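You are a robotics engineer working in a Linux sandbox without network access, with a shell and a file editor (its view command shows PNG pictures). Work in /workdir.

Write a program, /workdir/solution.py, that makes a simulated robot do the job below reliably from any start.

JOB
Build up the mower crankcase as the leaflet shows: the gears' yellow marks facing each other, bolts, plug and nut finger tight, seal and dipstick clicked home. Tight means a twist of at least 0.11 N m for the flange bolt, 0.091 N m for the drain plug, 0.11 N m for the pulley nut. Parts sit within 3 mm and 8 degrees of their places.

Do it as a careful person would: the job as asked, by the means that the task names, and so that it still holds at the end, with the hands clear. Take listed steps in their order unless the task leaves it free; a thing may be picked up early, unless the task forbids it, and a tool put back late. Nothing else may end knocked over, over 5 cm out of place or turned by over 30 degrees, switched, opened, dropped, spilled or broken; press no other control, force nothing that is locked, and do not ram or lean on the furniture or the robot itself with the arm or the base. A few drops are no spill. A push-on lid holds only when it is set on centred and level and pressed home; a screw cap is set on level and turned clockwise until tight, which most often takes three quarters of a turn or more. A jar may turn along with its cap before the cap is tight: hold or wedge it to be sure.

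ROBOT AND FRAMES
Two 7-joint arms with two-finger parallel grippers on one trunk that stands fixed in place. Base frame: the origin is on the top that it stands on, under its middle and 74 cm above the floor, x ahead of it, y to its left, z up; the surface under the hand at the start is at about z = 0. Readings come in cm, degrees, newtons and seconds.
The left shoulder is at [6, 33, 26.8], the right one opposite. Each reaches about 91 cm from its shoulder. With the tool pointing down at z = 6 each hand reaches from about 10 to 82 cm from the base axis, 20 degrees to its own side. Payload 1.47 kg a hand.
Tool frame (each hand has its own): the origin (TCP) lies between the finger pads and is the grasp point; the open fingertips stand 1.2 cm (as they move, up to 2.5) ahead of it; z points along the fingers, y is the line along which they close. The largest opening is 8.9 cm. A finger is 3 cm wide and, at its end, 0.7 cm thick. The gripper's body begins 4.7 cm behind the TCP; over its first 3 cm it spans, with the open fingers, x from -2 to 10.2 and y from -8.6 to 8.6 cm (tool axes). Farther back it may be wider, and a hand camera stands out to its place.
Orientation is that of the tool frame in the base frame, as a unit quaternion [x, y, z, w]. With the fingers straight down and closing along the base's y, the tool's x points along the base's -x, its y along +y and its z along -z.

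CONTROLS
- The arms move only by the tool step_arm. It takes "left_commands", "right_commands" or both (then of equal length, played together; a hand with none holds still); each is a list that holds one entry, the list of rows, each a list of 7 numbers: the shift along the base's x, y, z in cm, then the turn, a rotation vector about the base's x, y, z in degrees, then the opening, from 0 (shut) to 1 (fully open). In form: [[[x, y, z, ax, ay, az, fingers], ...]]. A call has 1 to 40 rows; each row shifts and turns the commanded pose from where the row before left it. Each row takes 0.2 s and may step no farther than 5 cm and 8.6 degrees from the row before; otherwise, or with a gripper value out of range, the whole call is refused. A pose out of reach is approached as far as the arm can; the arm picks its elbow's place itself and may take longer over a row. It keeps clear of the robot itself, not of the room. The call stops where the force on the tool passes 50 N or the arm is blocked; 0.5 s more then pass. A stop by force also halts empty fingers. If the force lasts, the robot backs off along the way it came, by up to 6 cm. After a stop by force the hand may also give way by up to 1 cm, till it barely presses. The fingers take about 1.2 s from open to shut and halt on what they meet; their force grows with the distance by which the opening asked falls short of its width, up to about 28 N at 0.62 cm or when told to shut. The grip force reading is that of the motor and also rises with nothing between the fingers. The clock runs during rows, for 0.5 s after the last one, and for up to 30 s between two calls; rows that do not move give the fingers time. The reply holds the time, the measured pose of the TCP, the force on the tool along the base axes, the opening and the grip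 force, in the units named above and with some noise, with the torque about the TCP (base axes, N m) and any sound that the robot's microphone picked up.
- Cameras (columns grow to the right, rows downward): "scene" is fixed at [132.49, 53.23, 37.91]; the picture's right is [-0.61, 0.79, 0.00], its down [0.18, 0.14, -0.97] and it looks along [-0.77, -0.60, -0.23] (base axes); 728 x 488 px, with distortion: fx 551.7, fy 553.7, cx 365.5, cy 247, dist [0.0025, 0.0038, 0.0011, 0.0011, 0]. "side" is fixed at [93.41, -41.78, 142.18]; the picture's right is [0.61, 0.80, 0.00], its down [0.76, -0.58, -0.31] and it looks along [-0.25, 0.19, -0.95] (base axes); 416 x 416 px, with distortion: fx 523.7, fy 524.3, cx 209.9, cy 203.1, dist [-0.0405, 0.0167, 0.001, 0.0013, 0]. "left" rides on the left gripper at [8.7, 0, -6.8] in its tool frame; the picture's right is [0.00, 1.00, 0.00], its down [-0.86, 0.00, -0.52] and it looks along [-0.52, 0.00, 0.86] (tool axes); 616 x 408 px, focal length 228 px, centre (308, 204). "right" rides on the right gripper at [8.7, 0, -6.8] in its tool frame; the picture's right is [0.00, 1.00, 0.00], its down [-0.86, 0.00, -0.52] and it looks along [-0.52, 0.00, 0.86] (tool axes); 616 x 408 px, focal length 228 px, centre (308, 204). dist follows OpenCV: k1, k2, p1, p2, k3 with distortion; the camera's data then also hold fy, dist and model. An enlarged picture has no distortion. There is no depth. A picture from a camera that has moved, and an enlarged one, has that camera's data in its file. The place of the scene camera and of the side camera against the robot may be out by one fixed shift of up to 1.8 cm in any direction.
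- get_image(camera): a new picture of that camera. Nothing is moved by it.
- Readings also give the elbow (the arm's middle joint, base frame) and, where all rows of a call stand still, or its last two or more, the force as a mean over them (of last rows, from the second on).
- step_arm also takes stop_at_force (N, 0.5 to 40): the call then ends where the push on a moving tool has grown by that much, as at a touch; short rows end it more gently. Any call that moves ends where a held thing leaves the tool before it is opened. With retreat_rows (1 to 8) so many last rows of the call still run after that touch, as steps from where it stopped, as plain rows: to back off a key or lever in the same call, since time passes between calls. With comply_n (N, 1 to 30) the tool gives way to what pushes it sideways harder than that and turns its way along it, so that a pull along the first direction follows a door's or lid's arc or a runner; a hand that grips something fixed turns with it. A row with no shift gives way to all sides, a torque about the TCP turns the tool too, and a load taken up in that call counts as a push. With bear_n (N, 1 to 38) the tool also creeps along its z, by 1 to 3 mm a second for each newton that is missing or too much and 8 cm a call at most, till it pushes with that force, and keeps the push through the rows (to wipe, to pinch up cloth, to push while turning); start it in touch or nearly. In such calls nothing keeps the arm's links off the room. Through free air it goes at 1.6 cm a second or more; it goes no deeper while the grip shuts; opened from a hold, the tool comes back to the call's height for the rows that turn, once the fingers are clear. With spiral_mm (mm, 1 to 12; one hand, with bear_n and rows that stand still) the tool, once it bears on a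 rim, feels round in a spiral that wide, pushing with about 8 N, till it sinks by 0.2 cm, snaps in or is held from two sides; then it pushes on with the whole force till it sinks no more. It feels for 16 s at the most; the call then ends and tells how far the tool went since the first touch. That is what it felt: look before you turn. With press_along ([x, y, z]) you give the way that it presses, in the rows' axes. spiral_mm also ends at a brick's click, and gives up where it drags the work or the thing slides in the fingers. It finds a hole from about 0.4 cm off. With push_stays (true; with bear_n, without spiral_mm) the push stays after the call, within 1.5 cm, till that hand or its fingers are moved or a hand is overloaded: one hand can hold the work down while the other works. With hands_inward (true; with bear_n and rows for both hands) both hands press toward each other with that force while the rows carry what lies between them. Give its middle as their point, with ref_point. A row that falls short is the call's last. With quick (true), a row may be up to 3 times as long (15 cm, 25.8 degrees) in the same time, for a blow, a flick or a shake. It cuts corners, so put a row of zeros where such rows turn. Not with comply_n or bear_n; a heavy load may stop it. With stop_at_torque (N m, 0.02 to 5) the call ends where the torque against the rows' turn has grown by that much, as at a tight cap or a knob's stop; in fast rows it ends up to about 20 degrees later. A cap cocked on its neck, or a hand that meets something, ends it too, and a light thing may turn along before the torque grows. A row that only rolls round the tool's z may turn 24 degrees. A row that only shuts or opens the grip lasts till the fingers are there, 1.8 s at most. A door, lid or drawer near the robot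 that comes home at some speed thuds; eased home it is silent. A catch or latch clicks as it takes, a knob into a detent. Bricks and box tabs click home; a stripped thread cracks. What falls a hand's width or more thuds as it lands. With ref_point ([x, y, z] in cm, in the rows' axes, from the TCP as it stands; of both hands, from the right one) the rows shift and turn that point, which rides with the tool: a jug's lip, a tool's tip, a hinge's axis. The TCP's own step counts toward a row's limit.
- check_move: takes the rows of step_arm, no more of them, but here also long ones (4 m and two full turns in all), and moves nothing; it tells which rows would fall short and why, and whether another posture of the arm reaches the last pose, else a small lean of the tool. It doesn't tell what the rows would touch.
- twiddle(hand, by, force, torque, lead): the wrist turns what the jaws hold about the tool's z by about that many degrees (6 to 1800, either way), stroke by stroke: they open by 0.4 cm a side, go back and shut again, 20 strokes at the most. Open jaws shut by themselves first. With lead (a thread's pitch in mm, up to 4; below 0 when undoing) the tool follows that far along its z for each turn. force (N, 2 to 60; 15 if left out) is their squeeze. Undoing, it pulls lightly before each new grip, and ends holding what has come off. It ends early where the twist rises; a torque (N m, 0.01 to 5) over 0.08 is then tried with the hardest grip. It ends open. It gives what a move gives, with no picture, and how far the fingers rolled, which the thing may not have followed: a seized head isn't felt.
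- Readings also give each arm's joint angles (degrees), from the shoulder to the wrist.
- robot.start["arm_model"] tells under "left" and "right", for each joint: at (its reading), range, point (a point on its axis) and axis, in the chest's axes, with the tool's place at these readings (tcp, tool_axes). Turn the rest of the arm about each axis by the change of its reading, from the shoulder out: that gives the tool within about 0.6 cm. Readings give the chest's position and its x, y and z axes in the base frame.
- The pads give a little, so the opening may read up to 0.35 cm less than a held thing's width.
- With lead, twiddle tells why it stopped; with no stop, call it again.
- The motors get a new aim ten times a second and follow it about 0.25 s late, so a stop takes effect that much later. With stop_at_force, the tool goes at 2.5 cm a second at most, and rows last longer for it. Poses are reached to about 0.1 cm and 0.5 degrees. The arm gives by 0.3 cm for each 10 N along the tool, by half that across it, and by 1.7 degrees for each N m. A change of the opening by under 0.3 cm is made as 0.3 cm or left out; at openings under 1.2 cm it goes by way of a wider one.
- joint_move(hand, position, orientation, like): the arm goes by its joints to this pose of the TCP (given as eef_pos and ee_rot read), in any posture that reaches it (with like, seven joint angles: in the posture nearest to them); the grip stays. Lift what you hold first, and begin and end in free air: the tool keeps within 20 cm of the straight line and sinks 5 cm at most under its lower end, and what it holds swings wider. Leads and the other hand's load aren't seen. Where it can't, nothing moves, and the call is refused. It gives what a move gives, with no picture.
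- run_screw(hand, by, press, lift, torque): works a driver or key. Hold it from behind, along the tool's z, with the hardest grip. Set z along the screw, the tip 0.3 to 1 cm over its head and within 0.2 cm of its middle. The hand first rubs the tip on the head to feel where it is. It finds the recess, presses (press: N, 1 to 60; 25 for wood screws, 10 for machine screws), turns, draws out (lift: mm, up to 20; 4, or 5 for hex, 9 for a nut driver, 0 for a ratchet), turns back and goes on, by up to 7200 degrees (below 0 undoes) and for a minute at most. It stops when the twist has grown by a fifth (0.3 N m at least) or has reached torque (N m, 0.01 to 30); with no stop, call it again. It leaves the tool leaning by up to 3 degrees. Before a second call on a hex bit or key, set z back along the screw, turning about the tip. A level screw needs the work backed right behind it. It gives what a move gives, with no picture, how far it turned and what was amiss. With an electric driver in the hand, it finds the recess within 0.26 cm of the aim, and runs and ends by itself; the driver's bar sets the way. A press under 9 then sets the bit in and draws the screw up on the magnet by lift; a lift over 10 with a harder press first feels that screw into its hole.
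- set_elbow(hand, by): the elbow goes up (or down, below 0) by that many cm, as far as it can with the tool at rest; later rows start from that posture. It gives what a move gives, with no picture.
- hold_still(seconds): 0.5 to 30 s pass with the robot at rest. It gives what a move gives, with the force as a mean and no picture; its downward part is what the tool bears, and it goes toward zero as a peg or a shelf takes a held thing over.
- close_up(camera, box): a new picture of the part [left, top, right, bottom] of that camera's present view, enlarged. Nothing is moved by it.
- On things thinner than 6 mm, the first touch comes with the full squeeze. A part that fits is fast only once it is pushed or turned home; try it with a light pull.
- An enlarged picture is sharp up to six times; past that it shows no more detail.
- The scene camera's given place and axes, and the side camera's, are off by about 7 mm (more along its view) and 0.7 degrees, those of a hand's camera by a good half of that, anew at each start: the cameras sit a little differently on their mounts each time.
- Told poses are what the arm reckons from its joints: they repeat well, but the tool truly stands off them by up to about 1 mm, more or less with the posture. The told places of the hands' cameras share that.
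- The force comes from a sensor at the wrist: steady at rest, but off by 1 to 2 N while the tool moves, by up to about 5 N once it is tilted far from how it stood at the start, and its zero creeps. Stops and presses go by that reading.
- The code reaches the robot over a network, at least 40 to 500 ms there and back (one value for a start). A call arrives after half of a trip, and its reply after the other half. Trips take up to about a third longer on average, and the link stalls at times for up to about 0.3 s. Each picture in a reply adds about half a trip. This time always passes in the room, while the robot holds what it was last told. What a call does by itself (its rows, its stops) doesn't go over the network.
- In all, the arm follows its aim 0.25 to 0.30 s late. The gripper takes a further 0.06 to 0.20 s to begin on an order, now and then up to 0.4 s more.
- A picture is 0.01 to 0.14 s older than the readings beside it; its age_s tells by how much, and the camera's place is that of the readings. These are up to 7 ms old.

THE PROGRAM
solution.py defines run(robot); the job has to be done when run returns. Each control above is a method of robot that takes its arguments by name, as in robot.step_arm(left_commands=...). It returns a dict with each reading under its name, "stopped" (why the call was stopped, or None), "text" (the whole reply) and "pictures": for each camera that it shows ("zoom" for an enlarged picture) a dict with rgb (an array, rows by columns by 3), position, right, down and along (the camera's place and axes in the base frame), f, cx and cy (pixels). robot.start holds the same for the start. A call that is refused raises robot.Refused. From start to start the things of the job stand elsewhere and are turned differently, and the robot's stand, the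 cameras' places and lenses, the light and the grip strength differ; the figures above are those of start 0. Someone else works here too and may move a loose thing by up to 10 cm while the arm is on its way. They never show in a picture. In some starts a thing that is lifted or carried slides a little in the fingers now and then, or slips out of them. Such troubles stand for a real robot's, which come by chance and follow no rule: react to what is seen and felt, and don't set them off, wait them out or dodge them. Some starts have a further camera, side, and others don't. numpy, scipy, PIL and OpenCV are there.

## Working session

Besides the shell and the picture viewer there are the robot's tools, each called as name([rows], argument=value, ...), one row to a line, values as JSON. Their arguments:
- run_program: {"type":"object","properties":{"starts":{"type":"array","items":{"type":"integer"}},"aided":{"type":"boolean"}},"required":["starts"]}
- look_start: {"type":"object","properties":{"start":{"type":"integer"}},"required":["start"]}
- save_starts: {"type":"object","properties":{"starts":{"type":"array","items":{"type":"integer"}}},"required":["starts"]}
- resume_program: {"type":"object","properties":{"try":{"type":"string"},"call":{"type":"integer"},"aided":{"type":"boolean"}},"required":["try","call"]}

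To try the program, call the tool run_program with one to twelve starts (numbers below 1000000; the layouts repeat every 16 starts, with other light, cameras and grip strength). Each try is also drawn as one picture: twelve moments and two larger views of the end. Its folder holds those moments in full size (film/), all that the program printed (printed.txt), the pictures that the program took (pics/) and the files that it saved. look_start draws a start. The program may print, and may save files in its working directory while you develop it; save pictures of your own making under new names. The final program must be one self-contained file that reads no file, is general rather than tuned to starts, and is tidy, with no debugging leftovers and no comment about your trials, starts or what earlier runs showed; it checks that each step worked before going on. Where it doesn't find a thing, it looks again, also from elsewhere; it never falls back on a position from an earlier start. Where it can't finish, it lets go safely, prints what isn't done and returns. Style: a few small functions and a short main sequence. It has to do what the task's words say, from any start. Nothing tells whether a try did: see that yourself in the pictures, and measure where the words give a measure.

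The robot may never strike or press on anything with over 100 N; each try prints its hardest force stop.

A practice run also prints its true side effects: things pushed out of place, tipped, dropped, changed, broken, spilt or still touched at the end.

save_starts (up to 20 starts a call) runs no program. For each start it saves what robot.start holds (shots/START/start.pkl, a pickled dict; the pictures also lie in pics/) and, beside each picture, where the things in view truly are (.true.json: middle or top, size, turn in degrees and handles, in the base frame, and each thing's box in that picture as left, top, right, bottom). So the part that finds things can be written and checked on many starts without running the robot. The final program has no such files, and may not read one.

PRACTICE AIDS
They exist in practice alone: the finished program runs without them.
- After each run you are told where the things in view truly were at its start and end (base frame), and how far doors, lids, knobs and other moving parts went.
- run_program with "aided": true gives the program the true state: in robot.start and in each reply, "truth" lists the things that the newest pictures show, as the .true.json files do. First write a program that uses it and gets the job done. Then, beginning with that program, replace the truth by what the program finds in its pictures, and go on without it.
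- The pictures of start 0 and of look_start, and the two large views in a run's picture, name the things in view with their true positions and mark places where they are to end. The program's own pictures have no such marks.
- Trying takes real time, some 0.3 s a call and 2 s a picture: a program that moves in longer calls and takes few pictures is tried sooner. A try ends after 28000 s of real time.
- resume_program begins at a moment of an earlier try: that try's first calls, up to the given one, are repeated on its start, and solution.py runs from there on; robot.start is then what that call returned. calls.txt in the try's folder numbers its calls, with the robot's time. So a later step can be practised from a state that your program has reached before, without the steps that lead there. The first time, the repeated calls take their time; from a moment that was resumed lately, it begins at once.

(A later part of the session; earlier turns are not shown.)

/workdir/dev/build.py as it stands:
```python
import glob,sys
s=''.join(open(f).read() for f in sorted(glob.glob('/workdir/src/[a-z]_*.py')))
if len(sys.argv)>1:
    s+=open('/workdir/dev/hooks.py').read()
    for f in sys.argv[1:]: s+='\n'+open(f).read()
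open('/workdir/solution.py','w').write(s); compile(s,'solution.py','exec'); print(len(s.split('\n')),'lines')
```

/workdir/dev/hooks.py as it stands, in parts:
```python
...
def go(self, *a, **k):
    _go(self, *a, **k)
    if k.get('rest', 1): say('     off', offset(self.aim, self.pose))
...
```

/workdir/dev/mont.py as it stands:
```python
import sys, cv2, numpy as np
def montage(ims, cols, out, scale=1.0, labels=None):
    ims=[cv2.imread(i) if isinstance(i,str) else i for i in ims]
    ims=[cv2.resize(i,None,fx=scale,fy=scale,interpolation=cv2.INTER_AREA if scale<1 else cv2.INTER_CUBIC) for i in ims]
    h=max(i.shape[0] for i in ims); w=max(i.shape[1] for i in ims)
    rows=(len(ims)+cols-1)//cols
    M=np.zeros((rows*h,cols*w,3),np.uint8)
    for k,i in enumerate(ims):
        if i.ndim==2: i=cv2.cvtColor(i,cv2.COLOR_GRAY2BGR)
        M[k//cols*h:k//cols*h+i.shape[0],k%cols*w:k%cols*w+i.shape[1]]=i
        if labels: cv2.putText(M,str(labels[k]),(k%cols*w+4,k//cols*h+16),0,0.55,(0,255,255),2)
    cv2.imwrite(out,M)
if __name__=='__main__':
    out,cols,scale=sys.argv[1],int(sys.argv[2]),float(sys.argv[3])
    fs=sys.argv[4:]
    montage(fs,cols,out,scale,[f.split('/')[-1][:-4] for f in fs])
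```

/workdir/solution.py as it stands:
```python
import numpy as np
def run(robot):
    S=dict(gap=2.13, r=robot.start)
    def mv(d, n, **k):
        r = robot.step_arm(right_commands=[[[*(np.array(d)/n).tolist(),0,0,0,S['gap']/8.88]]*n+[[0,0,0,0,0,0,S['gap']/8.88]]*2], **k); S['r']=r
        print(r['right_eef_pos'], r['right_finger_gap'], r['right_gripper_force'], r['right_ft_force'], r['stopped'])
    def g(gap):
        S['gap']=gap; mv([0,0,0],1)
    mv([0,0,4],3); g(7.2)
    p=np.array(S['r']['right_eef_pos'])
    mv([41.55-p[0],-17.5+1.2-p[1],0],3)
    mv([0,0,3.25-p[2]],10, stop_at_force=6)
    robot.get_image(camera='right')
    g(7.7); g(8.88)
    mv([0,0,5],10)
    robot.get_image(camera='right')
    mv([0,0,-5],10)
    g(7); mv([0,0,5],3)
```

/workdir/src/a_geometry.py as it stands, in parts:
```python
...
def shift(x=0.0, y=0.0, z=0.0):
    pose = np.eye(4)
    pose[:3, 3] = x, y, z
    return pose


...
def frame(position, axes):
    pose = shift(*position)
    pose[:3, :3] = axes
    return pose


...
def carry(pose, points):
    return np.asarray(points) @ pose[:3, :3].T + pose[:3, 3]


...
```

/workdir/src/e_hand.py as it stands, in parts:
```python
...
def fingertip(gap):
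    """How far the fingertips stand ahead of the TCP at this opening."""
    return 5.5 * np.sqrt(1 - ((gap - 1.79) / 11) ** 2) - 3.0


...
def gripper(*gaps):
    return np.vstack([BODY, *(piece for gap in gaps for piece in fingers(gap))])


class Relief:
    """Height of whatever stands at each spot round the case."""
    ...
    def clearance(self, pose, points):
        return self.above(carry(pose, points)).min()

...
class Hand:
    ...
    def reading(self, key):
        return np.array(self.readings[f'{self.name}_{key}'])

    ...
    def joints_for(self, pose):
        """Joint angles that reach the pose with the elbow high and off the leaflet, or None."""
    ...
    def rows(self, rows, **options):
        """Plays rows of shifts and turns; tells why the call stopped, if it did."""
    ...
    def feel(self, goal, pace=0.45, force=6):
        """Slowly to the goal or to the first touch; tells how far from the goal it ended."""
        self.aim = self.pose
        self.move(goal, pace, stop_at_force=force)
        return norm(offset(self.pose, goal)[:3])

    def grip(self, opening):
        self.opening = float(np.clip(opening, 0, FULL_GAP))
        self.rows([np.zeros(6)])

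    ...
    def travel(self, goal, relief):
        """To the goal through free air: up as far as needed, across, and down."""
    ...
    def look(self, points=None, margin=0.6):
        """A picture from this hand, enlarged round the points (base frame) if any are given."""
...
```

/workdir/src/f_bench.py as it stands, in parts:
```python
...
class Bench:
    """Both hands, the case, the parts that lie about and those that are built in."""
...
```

resume_program(try="010_start10", call=130)

```text
start 10: the program ran to its end; ended at 281 s after 12 calls; force stops 0; side effects: en gasket broken; picture: runs/016_start10/film.png
truly, at the start (base frame, cm): crank gear middle [63.4, -26.3, 1.9], turned 77.0 degrees; camshaft middle [59.0, -15.0, 4.2], turned 90.0 degrees; governor gear middle [62.0, -6.5, 1.7], turned 90.0 degrees; governor spool middle [59.3, -21.3, 1.9], turned 168.0 degrees; thrust washer middle [54.5, -6.5, 2.0], turned 90.0 degrees; crank bearing middle [54.0, -23.5, 1.6], turned 90.0 degrees; dowel pin middle [64.2, 1.2, 2.2], turned 80.0 degrees; dowel pin middle [66.1, -6.1, 1.2], turned -167.0 degrees; case gasket middle [41.5, -17.5, 2.1], turned 90.0 degrees; sump cover middle [41.5, 37.4, 2.6], turned 90.0 degrees; drive pulley middle [64.7, 46.3, 2.0], turned -103.0 degrees; pulley washer middle [54.5, 43.0, 2.1], turned 90.0 degrees; flange bolt middle [47.7, 24.0, 1.7], turned 23.0 degrees; flange bolt middle [63.2, 7.9, 1.7], turned 113.0 degrees; flange bolt middle [58.9, 27.3, 1.7], turned 29.0 degrees; flange bolt middle [66.7, 26.3, 0.7], turned 12.0 degrees
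truly, at the end (base frame, cm): crank gear middle [63.4, -26.3, 1.9], turned 77.0 degrees; camshaft middle [59.0, -15.0, 4.2], turned 90.0 degrees; governor gear middle [62.0, -6.5, 1.7], turned 90.0 degrees; governor spool middle [59.3, -21.3, 1.9], turned 168.0 degrees; thrust washer middle [54.5, -6.5, 2.0], turned 90.0 degrees; crank bearing middle [54.0, -23.5, 1.6], turned 90.0 degrees; dowel pin middle [43.5, 6.0, 9.7], turned 109.0 degrees; dowel pin middle [55.6, 14.1, 10.0], turned -146.0 degrees; case gasket middle [41.6, -17.5, 2.1], turned 90.0 degrees; sump cover middle [41.5, 37.4, 2.6], turned 90.0 degrees; drive pulley middle [64.7, 46.3, 2.0], turned -103.0 degrees; pulley washer middle [54.5, 43.0, 2.1], turned 90.0 degrees; flange bolt middle [47.7, 24.0, 1.7], turned 23.0 degrees; flange bolt middle [63.2, 7.9, 1.7], turned 113.0 degrees; flange bolt middle [58.9, 27.3, 1.7], turned 29.0 degrees; flange bolt middle [66.7, 26.3, 0.7], turned 12.0 degrees
[36.46, -16.16, 8.18] 2.13 0.0 [-0.3, 0.0, 0.0] None
[36.46, -16.16, 8.16] 7.2 0.1 [-0.2, 0.0, -0.1] None
[41.53, -16.31, 8.15] 7.2 0.1 [-0.4, 0.0, 0.0] None
[41.53, -16.27, 3.26] 7.2 0.0 [-0.3, -0.1, -0.1] None
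[41.54, -16.26, 3.28] 7.73 0.1 [-0.3, -0.1, -0.1] None
[41.54, -16.27, 3.27] 8.93 0.0 [-0.3, -0.2, -0.2] None
[41.54, -16.25, 8.23] 8.93 0.0 [-0.4, 0.0, -0.2] None
[41.54, -16.28, 3.26] 8.93 0.0 [-0.3, -0.1, 0.3] None
[41.55, -16.27, 3.26] 6.97 0.0 [-0.3, -0.1, 0.4] None
[41.53, -16.27, 8.3] 6.97 0.0 [-0.2, 0.1, -0.2] None
```

```bash
cd /workdir && python3 dev/mont.py /tmp/m.png 2 1 runs/016_start10/pics/*.png
```

```text
(no output)
```

View /tmp/m.png

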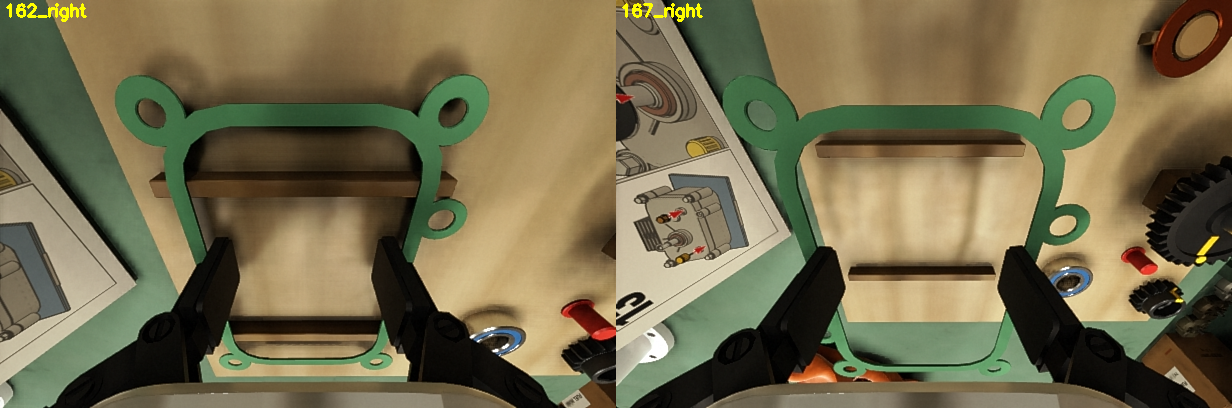

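```bash
cd /workdir && cat > dev/e8.py <<'E'
def run(robot):
    b = Bench(robot); b.case = shift(49.5, 10); b.ground = Relief(b.case)
    h = b.hands[1]; h.opening = 2.13; h.case = b.case
    h.go(shift(z=14) @ h.aim, 2)
    edge = np.array([41.55, -17.5 - 8.77, 2.0])
    def tool(point, alpha, depth, gap, side=1, under=0.0):
        d = np.array([0, np.cos(np.radians(alpha)), -np.sin(np.radians(alpha))]); n = np.array([0, -d[2], d[1]])
        R = np.c_[np.cross(side * n, d), side * n, d]
        return frame(point + (gap / 2 - under) * n + (depth - fingertip(gap)) * d, R)
    for side in (1, -1):
        T = tool(edge, 33, .45, 1.3, side, .1); print(side, T[:3, 0].round(2), h.joints_for(T), b.ground.clearance(T, gripper(1.3)), h.joints_for(tool(np.array([49.5, 1.2, 10.3]), 0, .6, .2, side)))
    side = 1 if h.joints_for(tool(edge, 33, .45, 1.3, 1, .1)) is not None else -1
    T = tool(edge, 33, .45, 1.3, side, .1)
    h.grip(1.3); h.travel(shift(0, -2, 3) @ T, b.ground)
    h.go(shift(0, -1.2, 0) @ T, 1); h.look()
    print(h.feel(T, .3)); h.look()
    h.go(tool(edge + [0, .25, 2.6], 12, .6, 1.3, side), .3); h.look()
    h.grip(0); print(h.gap, h.reading('gripper_force'))
    h.go(tool(edge + [0, .25, 9], 0, .6, 1.3, side), .8); h.look(); print(h.gap)
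    robot.get_image(camera='scene')
E
python3 dev/build.py dev/e8.py
```

```text
1389 lines
```

resume_program(try="010_start10", call=130)

```text
start 10: the program ran to its end; ended at 279 s after 14 calls; force stops 0; side effects: none; picture: runs/017_start10/film.png
truly, at the start (base frame, cm): crank gear middle [63.4, -26.3, 1.9], turned 77.0 degrees; camshaft middle [59.0, -15.0, 4.2], turned 90.0 degrees; governor gear middle [62.0, -6.5, 1.7], turned 90.0 degrees; governor spool middle [59.3, -21.3, 1.9], turned 168.0 degrees; thrust washer middle [54.5, -6.5, 2.0], turned 90.0 degrees; crank bearing middle [54.0, -23.5, 1.6], turned 90.0 degrees; dowel pin middle [64.2, 1.2, 2.2], turned 80.0 degrees; dowel pin middle [66.1, -6.1, 1.2], turned -167.0 degrees; case gasket middle [41.5, -17.5, 2.1], turned 90.0 degrees; sump cover middle [41.5, 37.4, 2.6], turned 90.0 degrees; drive pulley middle [64.7, 46.3, 2.0], turned -103.0 degrees; pulley washer middle [54.5, 43.0, 2.1], turned 90.0 degrees; flange bolt middle [47.7, 24.0, 1.7], turned 23.0 degrees; flange bolt middle [63.2, 7.9, 1.7], turned 113.0 degrees; flange bolt middle [58.9, 27.3, 1.7], turned 29.0 degrees; flange bolt middle [66.7, 26.3, 0.7], turned 12.0 degrees
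truly, at the end (base frame, cm): crank gear middle [63.4, -26.3, 1.9], turned 77.0 degrees; camshaft middle [59.0, -15.0, 4.2], turned 90.0 degrees; governor gear middle [62.0, -6.5, 1.7], turned 90.0 degrees; governor spool middle [59.3, -21.3, 1.9], turned 168.0 degrees; thrust washer middle [54.5, -6.5, 2.0], turned 90.0 degrees; crank bearing middle [54.0, -23.5, 1.6], turned 90.0 degrees; dowel pin middle [43.5, 6.0, 9.7], turned 109.0 degrees; dowel pin middle [55.6, 14.1, 10.0], turned -146.0 degrees; case gasket middle [41.5, -16.9, 2.1], turned 90.0 degrees; sump cover middle [41.5, 37.4, 2.6], turned 90.0 degrees; drive pulley middle [64.7, 46.3, 2.0], turned -103.0 degrees; pulley washer middle [54.5, 43.0, 2.1], turned 90.0 degrees; flange bolt middle [47.7, 24.0, 1.7], turned 23.0 degrees; flange bolt middle [63.2, 7.9, 1.7], turned 113.0 degrees; flange bolt middle [58.9, 27.3, 1.7], turned 29.0 degrees; flange bolt middle [66.7, 26.3, 0.7], turned 12.0 degrees
1 [-1.  0.  0.] [-19.4   21.05   0.   138.31  60.22  65.7  111.4 ] 0.08397597988689842 [ 10.64  37.77   0.   121.35  99.96  86.23 110.55]
-1 [ 1. -0.  0.] [-19.39  21.02   0.   138.32  60.23  65.71 -68.58] 0.08397597988689842 [ 10.64  37.75   0.   121.36  99.96  86.23 -69.43]
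0.14476431017698582
0.0 21.9
0.0
```

```bash
cd /workdir && cat runs/017_start10/out.txt | cut -c1-220 | grep -v "^  view"; python3 dev/mont.py /tmp/m.png 2 1 $(ls runs/017_start10/pics/*.png | head -3) $(ls runs/017_start10/pics/*.png | tail -1)
```

```text
  #1 t=260 r step_arm[9]  go<go p=[ 36.44 -16.15  18.15] f=[-0.3  0.2  0. ] g=2.13 
     off [-0.02 -0.03  0.02  0.08 -0.24 -0.  ]
  #2 t=261 r step_arm[1]  grip p=[ 36.45 -16.14  18.15] f=[-0.3  0.2  0. ] g=1.32 
  #3 t=265 r joint_move  swing<travel p=[ 41.58 -29.72   6.61] f=[-0.5  0.1 -0.1] g=1.32 
  #4 t=267 r step_arm[2]  go<go<travel p=[ 41.57 -29.69   6.61] f=[-0.4  0.  -0.1] g=1.32 
     off [ 0.02 -0.    0.04  0.13 -0.01  0.26]
  #5 t=268 r step_arm[5]  go<go p=[ 41.58 -28.9    3.64] f=[-2.2 -1.   3.6] g=1.29 
     off [ 0.03 -0.01  0.07  0.13  0.15  0.21]
  #7 t=271 r step_arm[6] {'stop_at_force': 6} feel p=[ 41.58 -27.79   3.67] f=[-0.2 -1.9  3.2] g=1.29 
  #9 t=273 r step_arm[8]  go<go p=[ 41.54 -27.76   5.56] f=[-0.2  0.2  0. ] g=1.32 
     off [-0.01 -0.02 -0.07 -0.09 -0.27 -0.22]
  #11 t=275 r step_arm[1]  grip p=[ 41.53 -27.75   5.54] f=[-0.4  0.2  0. ] g=0.0 
  #12 t=278 r step_arm[9]  go<go p=[ 41.49 -27.88  11.52] f=[-0.3  0.  -0.1] g=0.0 
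     off [-0.06  0.03 -0.13 -0.08 -0.08 -0.24]
```

View /tmp/m.png

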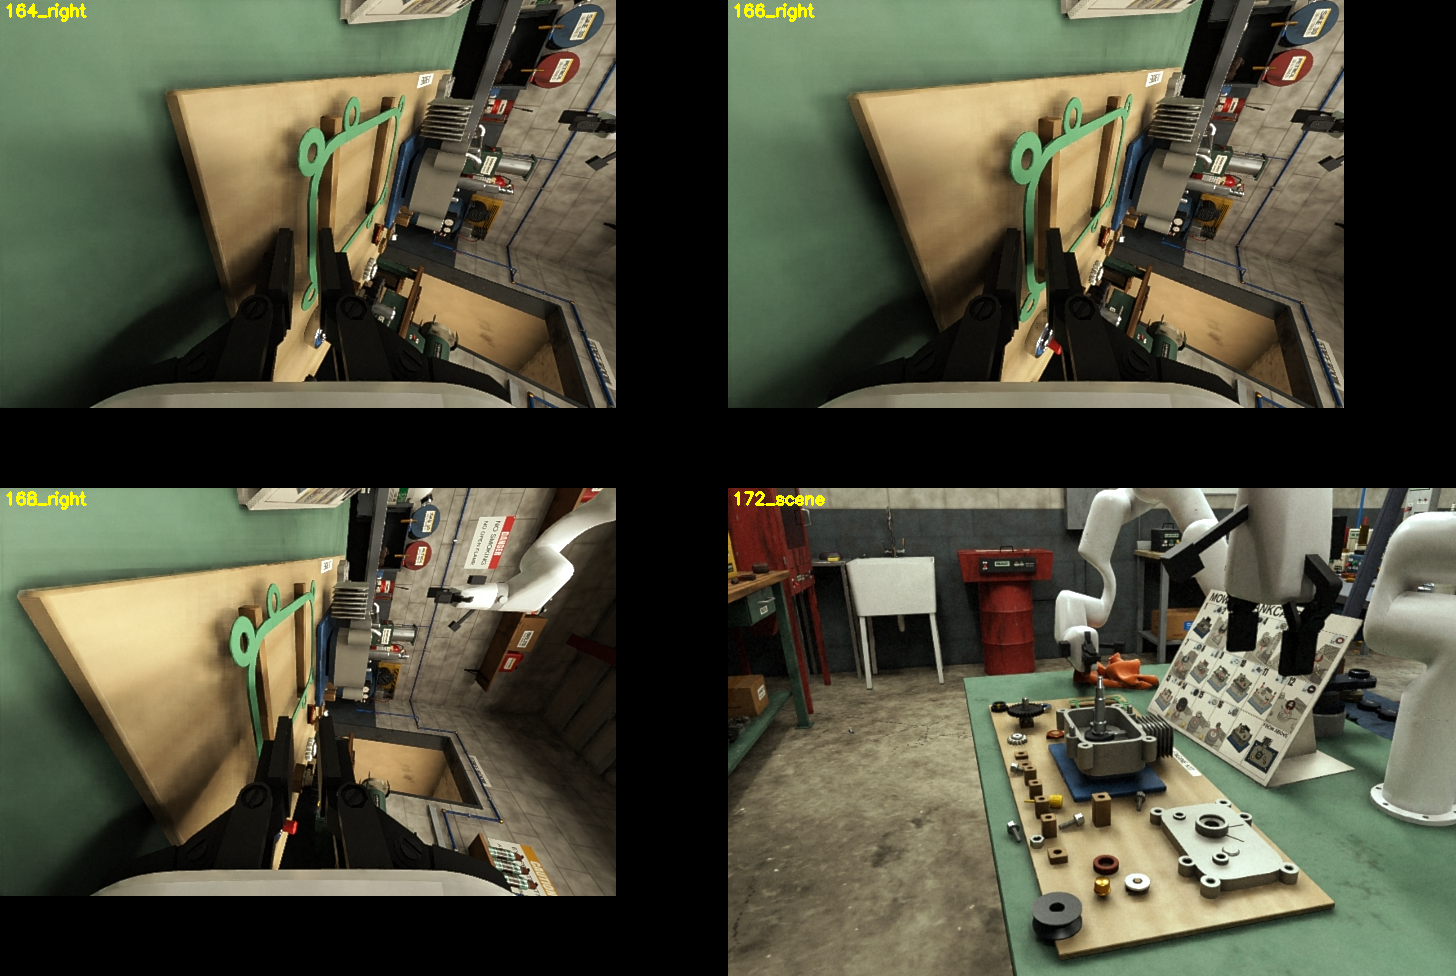

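```bash
cd /workdir && cat > dev/e8.py <<'E'
def run(robot):
    b = Bench(robot); b.case = shift(49.5, 10); b.ground = Relief(b.case)
    h = b.hands[1]; h.opening = 2.13; h.case = b.case
    h.go(shift(z=14) @ h.aim, 2)
    edge = np.array([41.55, -17.5 - 8.77, 2.0])
    def tool(point, alpha, depth, gap, side=1, under=0.0):
        d = np.array([0, np.cos(np.radians(alpha)), -np.sin(np.radians(alpha))]); n = np.array([0, -d[2], d[1]])
        R = np.c_[np.cross(side * n, d), side * n, d]
        return frame(point + (gap / 2 - under) * n + (depth - fingertip(gap)) * d, R)
    T = tool(edge, 36, .42, 1.3, 1, .02)
    look = lambda: h.look(carry(h.pose, [[0, -1.5, 2], [0, 1.5, 3]]), 1)
    h.grip(1.3); h.travel(shift(0, -2, 3) @ T, b.ground)
    h.go(shift(0, -1.2, .4) @ T, 1)
    for k in range(4): h.go(shift(z=-.1) @ h.aim)
    look()
    print(h.feel(T, .3)); look()
    h.opening = 0; h.rows([[0, 0, -.1, 0, 0, 0]] * 3); h.grip(0); print(h.gap, h.reading('gripper_force')); look()
    h.go(tool(edge + [0, .25, 2.6], 12, .42, .2, 1), .3); look(); print(h.gap)
    h.go(tool(edge + [0, .25, 9], 0, .42, .2, 1), .8); h.look(); print(h.gap)
    robot.get_image(camera='scene')
E
python3 dev/build.py dev/e8.py
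```

```text
1389 lines
```

resume_program(try="010_start10", call=130)

```text
start 10: the program crashed; ended at 273 s after 9 calls; force stops 0; side effects: none; picture: runs/018_start10/film.png
truly, at the start (base frame, cm): crank gear middle [63.4, -26.3, 1.9], turned 77.0 degrees; camshaft middle [59.0, -15.0, 4.2], turned 90.0 degrees; governor gear middle [62.0, -6.5, 1.7], turned 90.0 degrees; governor spool middle [59.3, -21.3, 1.9], turned 168.0 degrees; thrust washer middle [54.5, -6.5, 2.0], turned 90.0 degrees; crank bearing middle [54.0, -23.5, 1.6], turned 90.0 degrees; dowel pin middle [64.2, 1.2, 2.2], turned 80.0 degrees; dowel pin middle [66.1, -6.1, 1.2], turned -167.0 degrees; case gasket middle [41.5, -17.5, 2.1], turned 90.0 degrees; sump cover middle [41.5, 37.4, 2.6], turned 90.0 degrees; drive pulley middle [64.7, 46.3, 2.0], turned -103.0 degrees; pulley washer middle [54.5, 43.0, 2.1], turned 90.0 degrees; flange bolt middle [47.7, 24.0, 1.7], turned 23.0 degrees; flange bolt middle [63.2, 7.9, 1.7], turned 113.0 degrees; flange bolt middle [58.9, 27.3, 1.7], turned 29.0 degrees; flange bolt middle [66.7, 26.3, 0.7], turned 12.0 degrees
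truly, at the end (base frame, cm): crank gear middle [63.4, -26.3, 1.9], turned 77.0 degrees; camshaft middle [59.0, -15.0, 4.2], turned 90.0 degrees; governor gear middle [62.0, -6.5, 1.7], turned 90.0 degrees; governor spool middle [59.3, -21.3, 1.9], turned 168.0 degrees; thrust washer middle [54.5, -6.5, 2.0], turned 90.0 degrees; crank bearing middle [54.0, -23.5, 1.6], turned 90.0 degrees; dowel pin middle [43.5, 6.0, 9.7], turned 109.0 degrees; dowel pin middle [55.6, 14.1, 10.0], turned -146.0 degrees; case gasket middle [41.5, -17.5, 2.1], turned 90.0 degrees; sump cover middle [41.5, 37.4, 2.6], turned 90.0 degrees; drive pulley middle [64.7, 46.3, 2.0], turned -103.0 degrees; pulley washer middle [54.5, 43.0, 2.1], turned 90.0 degrees; flange bolt middle [47.7, 24.0, 1.7], turned 23.0 degrees; flange bolt middle [63.2, 7.9, 1.7], turned 113.0 degrees; flange bolt middle [58.9, 27.3, 1.7], turned 29.0 degrees; flange bolt middle [66.7, 26.3, 0.7], turned 12.0 degrees
Traceback (most recent call last):
  File "solution.py", line 1383, in run
    look()
    ~~~~^^
  File "solution.py", line 1379, in <lambda>
    look = lambda: h.look(carry(h.pose, [[0, -1.5, 2], [0, 1.5, 3]]), 1)
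                   ~~~~~~^^^^^^^^^^^^^^^^^^^^^^^^^^^^^^^^^^^^^^^^^^^^^^^
  File "solution.py", line 1334, in look
    v = _look(self, *a, **k); v.number = COUNT['view']; COUNT['view'] += 1
  File "solution.py", line 870, in look
    whole = self.robot.start['pictures'][self.name]
            ~~~~~~~~~~~~~~~~~~~~~~~~~~~~^^^^^^^^^^^
KeyError: 'right'
```

```bash
cd /workdir && cat runs/018_start10/out.txt | cut -c1-220 | grep -v "^  view\|off"; python3 dev/mont.py /tmp/m.png 3 .7 runs/018_start10/pics/*.png
```

```text
  #1 t=260 r step_arm[9]  go<go p=[ 36.44 -16.15  18.15] f=[-0.3  0.2  0. ] g=2.13 
  #2 t=261 r step_arm[1]  grip p=[ 36.45 -16.14  18.15] f=[-0.3  0.1 -0.1] g=1.32 
  #3 t=265 r joint_move  swing<travel p=[ 41.55 -29.59   6.73] f=[-0.5  0.   0. ] g=1.32 
  #4 t=267 r step_arm[2]  go<go<travel p=[ 41.54 -29.56   6.74] f=[-0.4  0.1 -0.1] g=1.32 
  #5 t=268 r step_arm[4]  go<go p=[ 41.51 -28.75   4.11] f=[-0.3  0.   0.2] g=1.32 
  #6 t=269 r step_arm[2]  go<go p=[ 41.53 -28.75   4.01] f=[-0.2  0.2  0.1] g=1.32 
  #7 t=270 r step_arm[2]  go<go p=[ 41.51 -28.76   3.89] f=[-0.2  0.1  0.2] g=1.32 
  #8 t=272 r step_arm[2]  go<go p=[ 41.51 -28.75   3.78] f=[-0.1  0.1 -0.1] g=1.32 
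  #9 t=273 r step_arm[2]  go<go p=[ 41.53 -28.77   3.69] f=[-0.5  0.2  0.3] g=1.32 [ WARN:0@0.029] global loadsave.cpp:275 findDecoder imread_('runs/018_start10/pics/*.png'): can't open/read file: check file path/integrity
Traceback (most recent call last):
  File "/workdir/dev/mont.py", line 16, in <module>
    montage(fs,cols,out,scale,[f.split('/')[-1][:-4] for f in fs])
    ~~~~~~~^^^^^^^^^^^^^^^^^^^^^^^^^^^^^^^^^^^^^^^^^^^^^^^^^^^^^^^
  File "/workdir/dev/mont.py", line 4, in montage
    ims=[cv2.resize(i,None,fx=scale,fy=scale,interpolation=cv2.INTER_AREA if scale<1 else cv2.INTER_CUBIC) for i in ims]
         ~~~~~~~~~~^^^^^^^^^^^^^^^^^^^^^^^^^^^^^^^^^^^^^^^^^^^^^^^^^^^^^^^^^^^^^^^^^^^^^^^^^^^^^^^^^^^^^^^
cv2.error: OpenCV(4.12.0) /io/opencv/modules/imgproc/src/resize.cpp:4208: error: (-215:Assertion failed) !ssize.empty() in function 'resize'
```

View /tmp/m.png

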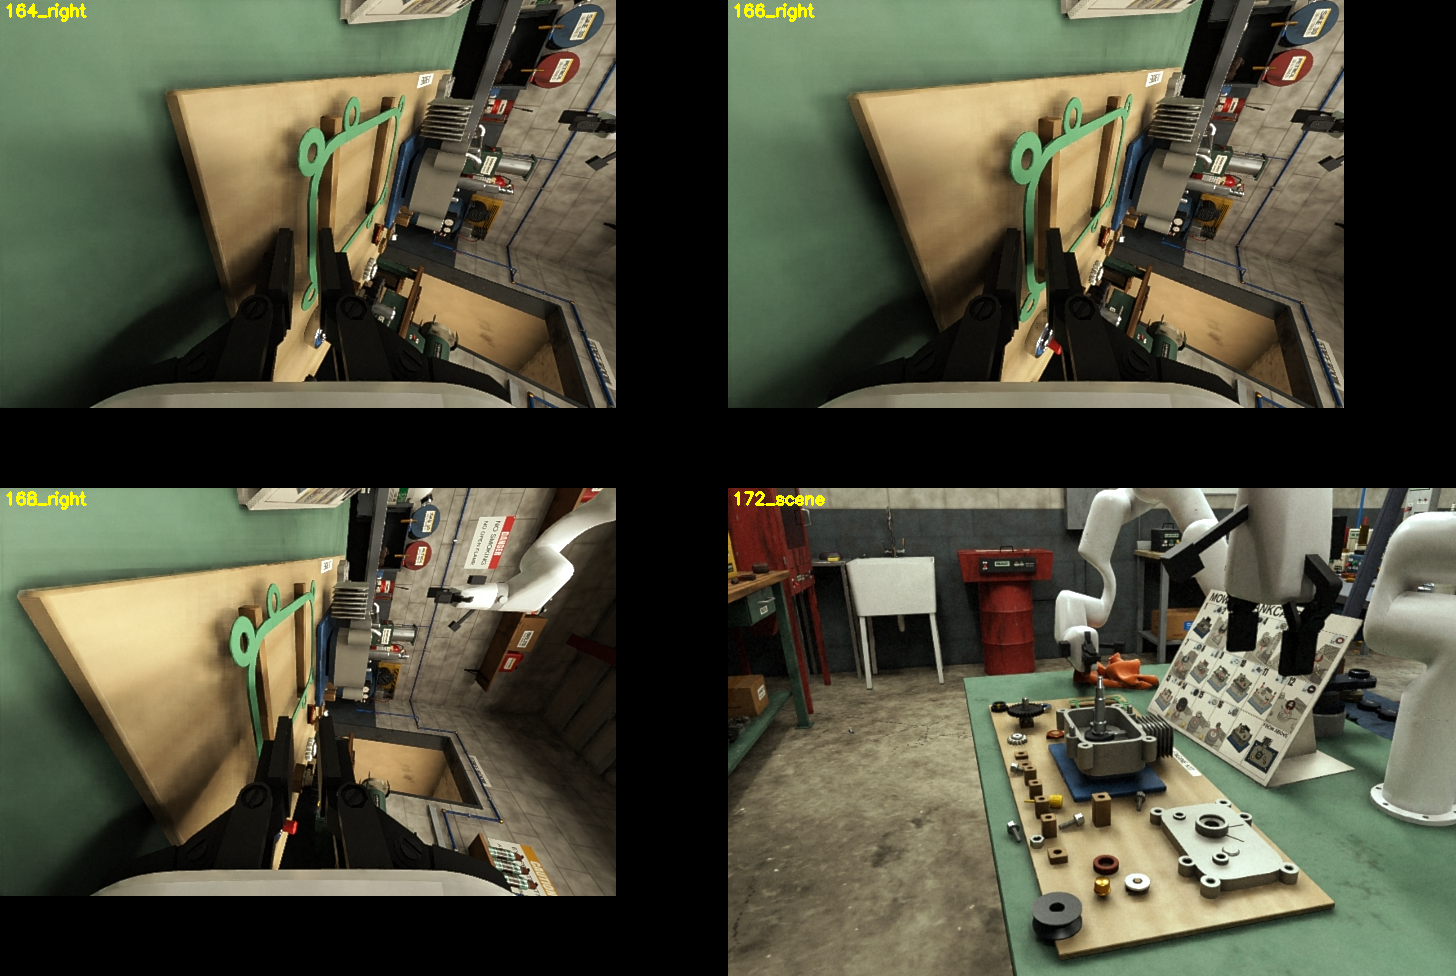

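```bash
cd /workdir && cat >> dev/hooks.py <<'E'
def pictures_back(robot):
    robot.start.setdefault('pictures', {})
    for n in ('left', 'right'):
        if n not in robot.start['pictures']: robot.start['pictures'][n] = dict(cx=308., cy=204., f=robot.get_image(camera=n)['pictures'][n]['f'], rgb=np.zeros((408, 616, 3)))
E
sed -i 's/^def run(robot):/def run(robot):\n    pictures_back(robot)/' dev/e8.py; python3 dev/build.py dev/e8.py
```

```text
1394 lines
```

resume_program(try="010_start10", call=130)

```text
start 10: the program ran to its end; ended at 285 s after 22 calls; force stops 0; side effects: en gasket is still touched; picture: runs/019_start10/film.png
truly, at the start (base frame, cm): crank gear middle [63.4, -26.3, 1.9], turned 77.0 degrees; camshaft middle [59.0, -15.0, 4.2], turned 90.0 degrees; governor gear middle [62.0, -6.5, 1.7], turned 90.0 degrees; governor spool middle [59.3, -21.3, 1.9], turned 168.0 degrees; thrust washer middle [54.5, -6.5, 2.0], turned 90.0 degrees; crank bearing middle [54.0, -23.5, 1.6], turned 90.0 degrees; dowel pin middle [64.2, 1.2, 2.2], turned 80.0 degrees; dowel pin middle [66.1, -6.1, 1.2], turned -167.0 degrees; case gasket middle [41.5, -17.5, 2.1], turned 90.0 degrees; sump cover middle [41.5, 37.4, 2.6], turned 90.0 degrees; drive pulley middle [64.7, 46.3, 2.0], turned -103.0 degrees; pulley washer middle [54.5, 43.0, 2.1], turned 90.0 degrees; flange bolt middle [47.7, 24.0, 1.7], turned 23.0 degrees; flange bolt middle [63.2, 7.9, 1.7], turned 113.0 degrees; flange bolt middle [58.9, 27.3, 1.7], turned 29.0 degrees; flange bolt middle [66.7, 26.3, 0.7], turned 12.0 degrees
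truly, at the end (base frame, cm): crank gear middle [63.4, -26.3, 1.9], turned 77.0 degrees; camshaft middle [59.0, -15.0, 4.2], turned 90.0 degrees; governor gear middle [62.0, -6.5, 1.7], turned 90.0 degrees; governor spool middle [59.3, -21.3, 1.9], turned 168.0 degrees; thrust washer middle [54.5, -6.5, 2.0], turned 90.0 degrees; crank bearing middle [54.0, -23.5, 1.6], turned 90.0 degrees; dowel pin middle [43.5, 6.0, 9.7], turned 109.0 degrees; dowel pin middle [55.6, 14.1, 10.0], turned -146.0 degrees; case gasket middle [41.5, -17.3, 11.2], turned 90.0 degrees; sump cover middle [41.5, 37.4, 2.6], turned 90.0 degrees; drive pulley middle [64.7, 46.3, 2.0], turned -103.0 degrees; pulley washer middle [54.5, 43.0, 2.1], turned 90.0 degrees; flange bolt middle [47.7, 24.0, 1.7], turned 23.0 degrees; flange bolt middle [63.2, 7.9, 1.7], turned 113.0 degrees; flange bolt middle [58.9, 27.3, 1.7], turned 29.0 degrees; flange bolt middle [66.7, 26.3, 0.7], turned 12.0 degrees
0.04174766396424006
0.31 25.1
0.17
0.17
```

```bash
cd /workdir && cat runs/019_start10/out.txt | cut -c1-220 | grep -v "^  view\|off" | tail -6; python3 dev/mont.py /tmp/m.png 3 .6 $(ls runs/019_start10/pics/*.png | tail -6)
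```

```text
  #9 t=274 r step_arm[2]  go<go p=[ 41.55 -28.78   3.7 ] f=[-0.3  0.3  0. ] g=1.32 
  #11 t=276 r step_arm[6] {'stop_at_force': 6} feel p=[ 41.55 -27.55   3.76] f=[-0.5  0.   0. ] g=1.32 
  #13 t=278 r step_arm[3]   p=[ 41.58 -27.56   3.46] f=[-0.8  0.   0.5] g=0.31 
  #14 t=278 r step_arm[1]  grip p=[ 41.59 -27.56   3.48] f=[-0.9  0.1  0.6] g=0.31 
  #16 t=281 r step_arm[7]  go<go p=[ 41.55 -27.96   5.11] f=[-0.5  0.  -0.1] g=0.17 
  #18 t=284 r step_arm[9]  go<go p=[ 41.57 -28.08  11.14] f=[-0.4  0.  -0.1] g=0.17 
```

View /tmp/m.png

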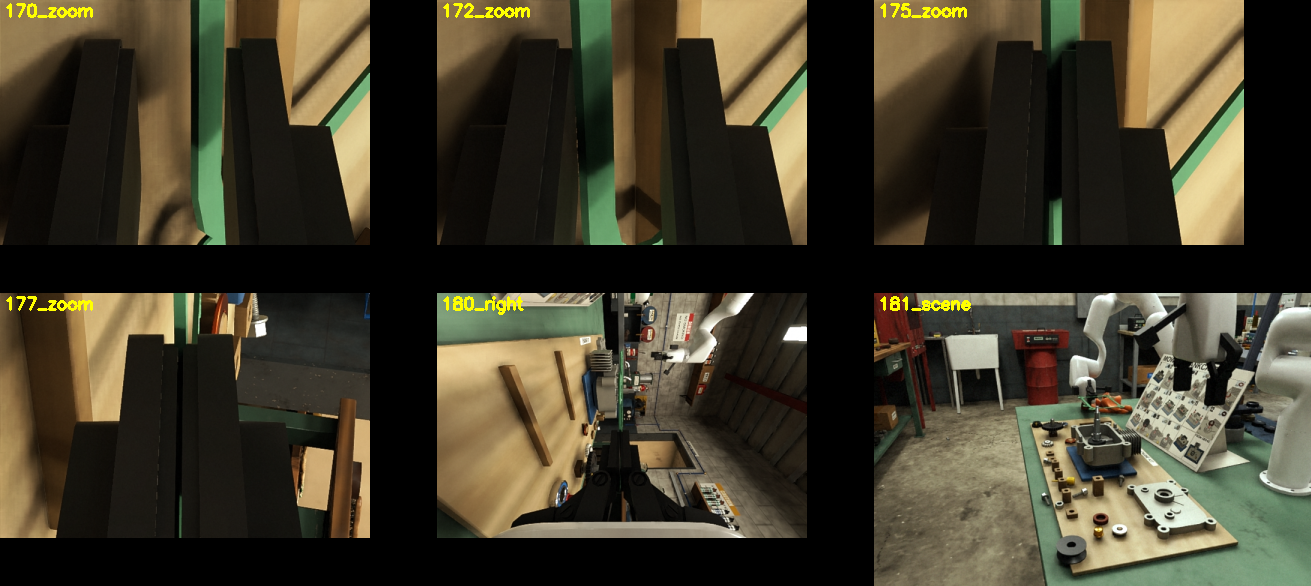

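```bash
cd /workdir
python3 dev/log.py 010_start1 10 11 -v -t -w230 | cut -c1-230 | head -60
```

```text
STEP 10 bolt
 #192 t=354 l joint_move swing<travel p=[44.87 33.03 11.24] f=[-0.1 -0.3 0.2] g=5.96 
 #193 t=355 l [3] go<go p=[44.87 33.02 7.23] f=[-0.3 0.1 0.3] g=5.96 
 #195 t=357 l joint_move swing<travel p=[52.81 33. 8.59] f=[-0.3 0.3 0.2] g=5.96 
 #196 t=358 l [2] go<go p=[52.8 33. 8.6] f=[-0.5 0.3 0.2] g=5.96 
 inspect dowel? [53.95 33. 1.45 70.07 179.66 -178.98] -> ('dowel', ([53.84, 33.01, 1.47, 88.88, -179.69, 177.14]), (0.57))
 #198 t=370 l joint_move swing<travel p=[38.07 32.61 7.72] f=[-0.2 0.3 0.2] g=5.96 
 #199 t=372 l [2] go<go p=[38.1 32.61 7.72] f=[-0.1 0.2 0.3] g=5.96 
 #201 t=374 l joint_move swing<travel p=[38.12 24.67 9.12] f=[-0.3 0.3 0.2] g=5.96 
 #202 t=375 l [2] go<go p=[38.11 24.72 9.11] f=[-0.3 0.2 0.1] g=5.96 
 inspect bolt [37.02 26.19 1.35 78.63 -53.56 23.49] -> ('bolt', ([37.04, 26.18, 1.41, 78.06, -53.81, -111.97]), (0.48))
 pick bolt right tool [37.42 25.65 3.59 180. -29.18 126.19] in part [-1.9 -0.63 1.09 101.94 18.43 -161.57] width 0.76 opening 2.16 cost 0.43 j [62. 51. 0. 73. 0. 56. -64.]
 #204 t=383 r [1] grip<pick p=[43.98 -48.02 29.98] f=[0. 0.1 -0.2] g=2.21 
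 #205 t=386 l joint_move swing<travel p=[44.08 47.95 29.92] f=[-0.3 0.2 0.3] g=5.96 
 #206 t=388 l [2] go<go p=[43.97 48.02 30.03] f=[-0.2 0.3 0.3] g=5.96 
 #207 t=391 r joint_move swing<travel p=[37.5 25.56 17.21] f=[-0.1 0.2 -0.1] g=2.21 
 #208 t=394 r [4] go<go p=[37.45 25.7 7.05] f=[0. 0. 0.] g=2.21 
 #210 t=396 r [9]  feel<approach p=[37.37 25.59 3.58] f=[0. 0.1 -0.1] g=2.21 
 #211 t=398 r [1] grip<close_on p=[37.36 25.59 3.57] f=[0.1 0.2 -0.1] g=0.76 
 #212 t=400 r [7] go<go p=[37.37 25.54 7.59] f=[0. 0.2 -0.3] g=0.76 
 #214 t=401 r [1] go<go p=[37.34 25.53 9.57] f=[0.3 0. -0.5] g=0.76 
 REFUSED joint_move joint_move was refused: it found no way there; nothing moved
FAIL joint_move was refused: it found no way there; nothing moved
 #215 t=404 r [7] go<go p=[37.34 25.62 17.56] f=[0.2 0.4 -0.4] g=0.76 
 #216 t=405 r [1] go<go p=[37.3 25.54 19.58] f=[0. 0.1 -0.2] g=0.76 
 #217 t=407 r joint_move swing<travel p=[47.56 -15.68 19.85] f=[0.5 0.1 -0.7] g=0.0 heard: thud stopped (right): the held thing left the tool; the commanded pose is now the measured one
FAIL2 Traceback (most recent call last):
Refused: it found no way there; nothing moved
<run_path>.Failure: joint_move was refused: it found no way there; nothing moved
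<run_path>.Failure: the right arm stopped: stopped (right): the held thing left the tool; the commanded pose is now the measured one
```

```bash
cd /workdir && python3 dev/log.py 010_start10 6 7 10 -v -f -w250 | head -70; grep -n "pick\|left the tool\|thud" runs/010_start0/out.txt | cut -c1-250 | head -8
```

```text
STEP 6 dowel
 inspect bolt? [51.76 20.99 0. 0. 0. 0.] -> None
 inspect bolt? [64.33 1.32 0. 0. 0. 0.] -> ('dowel', ([64.34, 1.4 , 1.2 , 1.53, -103.1 , 0.09]), (0.52))
 pick dowel right tool [64.31 1.3 5.19 178.47 76.9 15.08] in part [0. 0. 3.99 180. -165. 15.] width 1.00 opening 2.40 cost 0.00 j [30. 52. 0. 69. 1. 58. 14.]
 #68 t=141 r [1] grip<pick p=[44. -48.03 29.98] f=[0. -0.1 -0.2] g=2.41 
 fit dowel v20 approach s=0.67 d=[-0.08 -0.1 -0.04 -0.96 0.21 -0.] -> [64.26 1.3 1.17 0.54 -104.33 0.09]
 #74 t=153 r [9]  feel<approach p=[64.19 1.29 5.19] f=[-0.1 0. -0.1] g=2.41 
 #75 t=155 r [1] grip<close_on p=[64.19 1.3 5.21] f=[0. 0.1 -0.1] g=1.01 
 #76 t=157 r [7] go<go p=[64.18 1.32 9.21] f=[0.1 -0.3 -0.1] g=1.01 
 fit dowel v21 measure s=0.79 d=[-0.06 0.01 0.1 -2.07 0.27 -0.16] -> [64.19 1.29 5.07 1.68 124.06 0.26]
 fit dowel v22 measure s=0.79 d=[-0.01 -0.01 0. 0.2 -0.24 0.01] -> [43.37 6.02 10.38 0.35 -35.96 29.92]
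 fit case v23 sight s=0.72 d=[-0.07 -0.05 0.01 0. 0. -0.01] -> [49.39 10. 0.01 0. 0. 0.14]
 #83 t=165 r [3]  feel<insert p=[43.49 6.02 13.94] f=[0.1 0. -0.3] g=1.01 
 #84 t=168 r [9]  feel<insert p=[43.46 6.01 12.9] f=[1.3 1.5 -2.] g=1.01 row 9 (right): TOUCH
 SHORT 0.46 part at [43.41 6.07 8.76 0.54 -136.88 30.37]
 fit dowel v24 measure s=0.63 d=[0.03 -0.01 -0.01 0.33 0.55 -0.03] -> [43.43 6.11 8.78 1.13 -118.9 30.39]
 #86 t=177 r [3] {'bear_n': 8, 'spiral_mm': 3, } search<one p=[43.55 6.08 12.66] f=[-0.4 -1.1 -0.4] g=1.01 the right tool went since the first touch: [0.03, 0.05, -0.23] row 3 (right): it sank and bears again, or is held from two sides; the commanded
 SEARCHED 0.21
 #87 t=178 r [1] grip<release p=[43.56 6.08 12.67] f=[0.1 -0.5 0.2] g=1.68 
 #88 t=180 r [4] go<go p=[43.51 6.07 16.66] f=[-0.3 0. -0.2] g=1.68 
 #89 t=182 r [1] grip<one p=[43.51 6.07 16.63] f=[-0.3 -0.1 -0.2] g=6.05 
 fit dowel v25 look_at_seat s=0.65 d=[-0.03 0.01 0.21 -0.93 1.48 0.] -> [43.39 6.05 8.51 1.75 32.18 30.15]
 SEATED dowel [-6.08 -3.98 8.52 1.87 32.62 30.] [-6.05 -4. 8.3] 0.66
STEP 7 dowel
 inspect bolt? [66.17 -6.1 0. 0. 0. 0.] -> ('dowel', ([66.11, -6.05, 0.03, 0.82, 119.96, 0.04]), (0.72))
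 pick dowel right tool [66.08 -6. 4.02 179.18 -60.04 15.04] in part [0. 0. 3.99 180. -165. 15.] width 1.00 opening 2.40 cost 0.00 j [24. 49. 0. 75. -1. 55. 10.]
 #98 t=196 r [1] grip<pick p=[66.15 -6.12 9.2] f=[-0.3 -0.2 0.1] g=2.44 
 fit dowel v28 approach s=0.74 d=[0.02 -0.01 0. 0.72 0.19 0.03] -> [66.12 -6.05 0.04 0.22 -177. 0.07]
 #102 t=201 r [9]  feel<approach p=[66.11 -6.06 4.03] f=[-0.3 -0.1 -0.1] g=2.44 
 #103 t=203 r [1] grip<close_on p=[66.11 -6.06 4.04] f=[-0.2 -0.1 0.1] g=1.01 
 #104 t=205 r [7] go<go p=[66.14 -6.01 8.07] f=[-0.2 -0.1 -0.5] g=1.01 
 fit dowel v29 measure s=0.82 d=[0. -0.04 -0.03 0.71 0.18 -0.01] -> [66.15 -5.97 4.1 0.83 -112.89 0.07]
 fit dowel v30 measure s=0.76 d=[0.02 0. -0.02 -0.07 -0.07 0.01] -> [55.48 14.04 10.41 0.28 -20.18 30.3]
 fit case v31 sight s=0.80 d=[0. -0.03 0.01 0. 0. -0.02] -> [49.46 10.02 0.01 0. 0. 0.13]
 #111 t=212 r [3]  feel<insert p=[55.51 14.05 13.8] f=[-0.2 0. -0.1] g=1.01 
 #112 t=215 r [9]  feel<insert p=[55.54 14.13 13.17] f=[1.2 1.4 -1.8] g=1.01 row 7 (right): TOUCH
 SHORT 0.92 part at [55.57 14.13 9.22 0.29 171.79 30.31]
 fit dowel v32 measure s=0.74 d=[-0.2 -0.01 0.1 0.23 -2.61 -0.04] -> [55.42 14. 9.12 2.44 45.86 30.31]
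 #114 t=233 r [3] {'bear_n': 8, 'spiral_mm': 3, } search<one p=[55.63 14.25 12.68] f=[0.6 1.9 7.9] g=0.95 the right tool went since the first touch: [0.1, 0.12, -0.5]
 SEARCHED 0.42
 #115 t=234 r [4]  feel<one p=[55.63 14.25 12.67] f=[-0.8 0.3 -0.3] g=0.95 row 4 (right): TOUCH
 again 0.4087186283156825
 #116 t=236 r [1] grip<release p=[55.63 14.25 12.66] f=[-0.6 0.1 -0.3] g=1.68 
 #117 t=237 r [4] go<go p=[55.63 14.27 16.65] f=[-0.3 0.1 0.1] g=1.68 
 #118 t=239 r [1] grip<one p=[55.64 14.26 16.67] f=[-0.4 -0.1 -0.1] g=5.99 
 fit dowel v33 look_at_seat s=0.53 d=[0.07 -0.01 0.21 -0.46 -0.99 0.] -> [55.57 14.05 8.51 1.09 155.04 30.16]
 SEATED dowel [6.09 3.96 8.83 5.06 57.27 29.91] [6.05 4. 8.3] 0.63
STEP 10 bolt
 inspect bolt? [64.31 30.66 0. 0. 0. 0.] -> ('nut', ([64.4 , 30.75, 1.09, 1.46, -160.12, 49.79]), (0.6))
 inspect bolt? [41.97 16.32 0. 0. 0. 0.] -> None
 inspect bolt? [63.69 7.7 0. 0. 0. 0.] -> ('bolt', ([61.55, 8.57, 1.39, 78.63, -21.43, 38.87]), (0.52))
 pick bolt left tool [64.33 7.48 4.49 180. 50.2 -111.43] in part [-2.32 0.8 3.54 101.37 -19.06 -109.06] width 1.27 opening 2.67 cost 0.63 j [24. 44. 0. 83. -0. 52. -88.]
 #194 t=368 l [1] grip<pick p=[63.67 7.68 11.22] f=[0. 0.5 -0.4] g=2.69 
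 fit bolt v55 approach s=0.52 d=[-0.01 -0.01 -0.02 -0.29 0.09 -0.15] -> [61.54 8.56 1.36 78.61 -21.52 38.3]
 #198 t=373 l [9]  feel<approach p=[64.36 7.54 4.59] f=[0. 0.3 1.8] g=2.63 
 #199 t=375 l [1] grip<close_on p=[64.43 7.5 4.77] f=[0.3 0.2 4.5] g=1.15 
 #200 t=377 l [7] go<go p=[64.3 7.57 8.56] f=[-0.3 0.4 -0.8] g=1.15 
 #204 t=387 l [10]  feel<lay_down p=[41.97 28.02 4.71] f=[0.2 0.3 1.7] g=1.15 
 #205 t=389 l [1] grip<release p=[41.95 28. 4.6] f=[-0.4 0.2 0.] g=2.63 
 #206 t=390 l [4] go<go p=[41.94 28.02 9.68] f=[0. 0.3 0.] g=2.63 
 inspect bolt? [45.02 28.1 1.42 79.03 179.99 -119.28] -> ('bolt', ([44.97, 28.04, 1.32, 77.56, 179.63, -122.72]), (0.45))
 pick bolt left tool [43.16 28.05 3.89 180. -177.71 -0.37] in part [-2.01 0.68 2.32 102.44 -18.78 161.22] width 1.80 opening 3.20 cost 0.38 j [8. 4. 0. 149. -0. 27. 7.]
 #213 t=411 l [1] grip<pick p=[43.18 28.11 9.13] f=[-0.2 0.2 -0.1] g=3.25 
 fit bolt v58 approach s=0.60 d=[-0.04 -0.01 -0.02 -0.04 -0.38 0.04] -> [44.93 28.03 1.3 77.94 179.66 -121.84]
 #217 t=417 l [9]  feel<approach p=[43.14 28.06 3.85] f=[-0.1 0.1 -0.1] g=3.25 
 #218 t=418 l [1] grip<close_on p=[43.15 28.06 3.86] f=[-0.3 0.2 0.2] g=1.76 
 #219 t=420 l [7] go<go p=[43.06 28.07 7.92] f=[-0.2 0.4 -0.4] g=1.76 
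 #222 t=425 l [10]  feel<lay_down p=[44.42 28.06 3.88] f=[-0.4 0. 2.7] g=1.76 
 #223 t=427 l [1] grip<release p=[44.4 28.04 3.73] f=[0. 0.1 0.] g=3.25 
 #224 t=428 l [4] go<go p=[44.32 28.03 8.75] f=[0. 0.1 0.] g=3.25 
88: pick crank gear right tool [ 64.8  -40.46   4.64 179.49 -82.8  -31.21] in part [  0.     0.     3.57 180.   -15.   165.  ] width 2.90 opening 4.30 cost 0.00 j [-7. 36.  0. 98. -1. 46. 25.]
89:  #63 t=123 r step_arm[1]  grip<pick<pick<fetch p=[ 64.88 -40.44  10.42] f=[ 0.  -0.1  0.1] g=4.32 
93:  view 18 approach<pick<pick<fetch<one f=978
95:  #67 t=128 r step_arm[9] {'stop_at_force': 6} feel<approach<pick p=[ 64.81 -40.43   4.63] f=[-0.2  0.   0.1] g=4.32 
96:  #68 t=130 r step_arm[1]  grip<close_on<pick<pick p=[ 64.8  -40.43   4.61] f=[-0.4 -0.2  0.3] g=2.97 
97:  #69 t=132 r step_arm[7]  go<go<pick p=[ 64.76 -40.42   8.67] f=[-0.2 -0.2 -0.9] g=2.97 
102:  #71 t=134 r step_arm[4]  go<go<travel p=[ 64.75 -40.4   22.36] f=[ 0.   0.3 -0.5] g=0.0 stopped in row 4 (right hand): the held thing left the tool; the commanded pose is now the measured one
103:FAIL the right arm stopped: stopped in row 4 (right hand): the held thing left the tool; the commanded pose is now the measured one
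```

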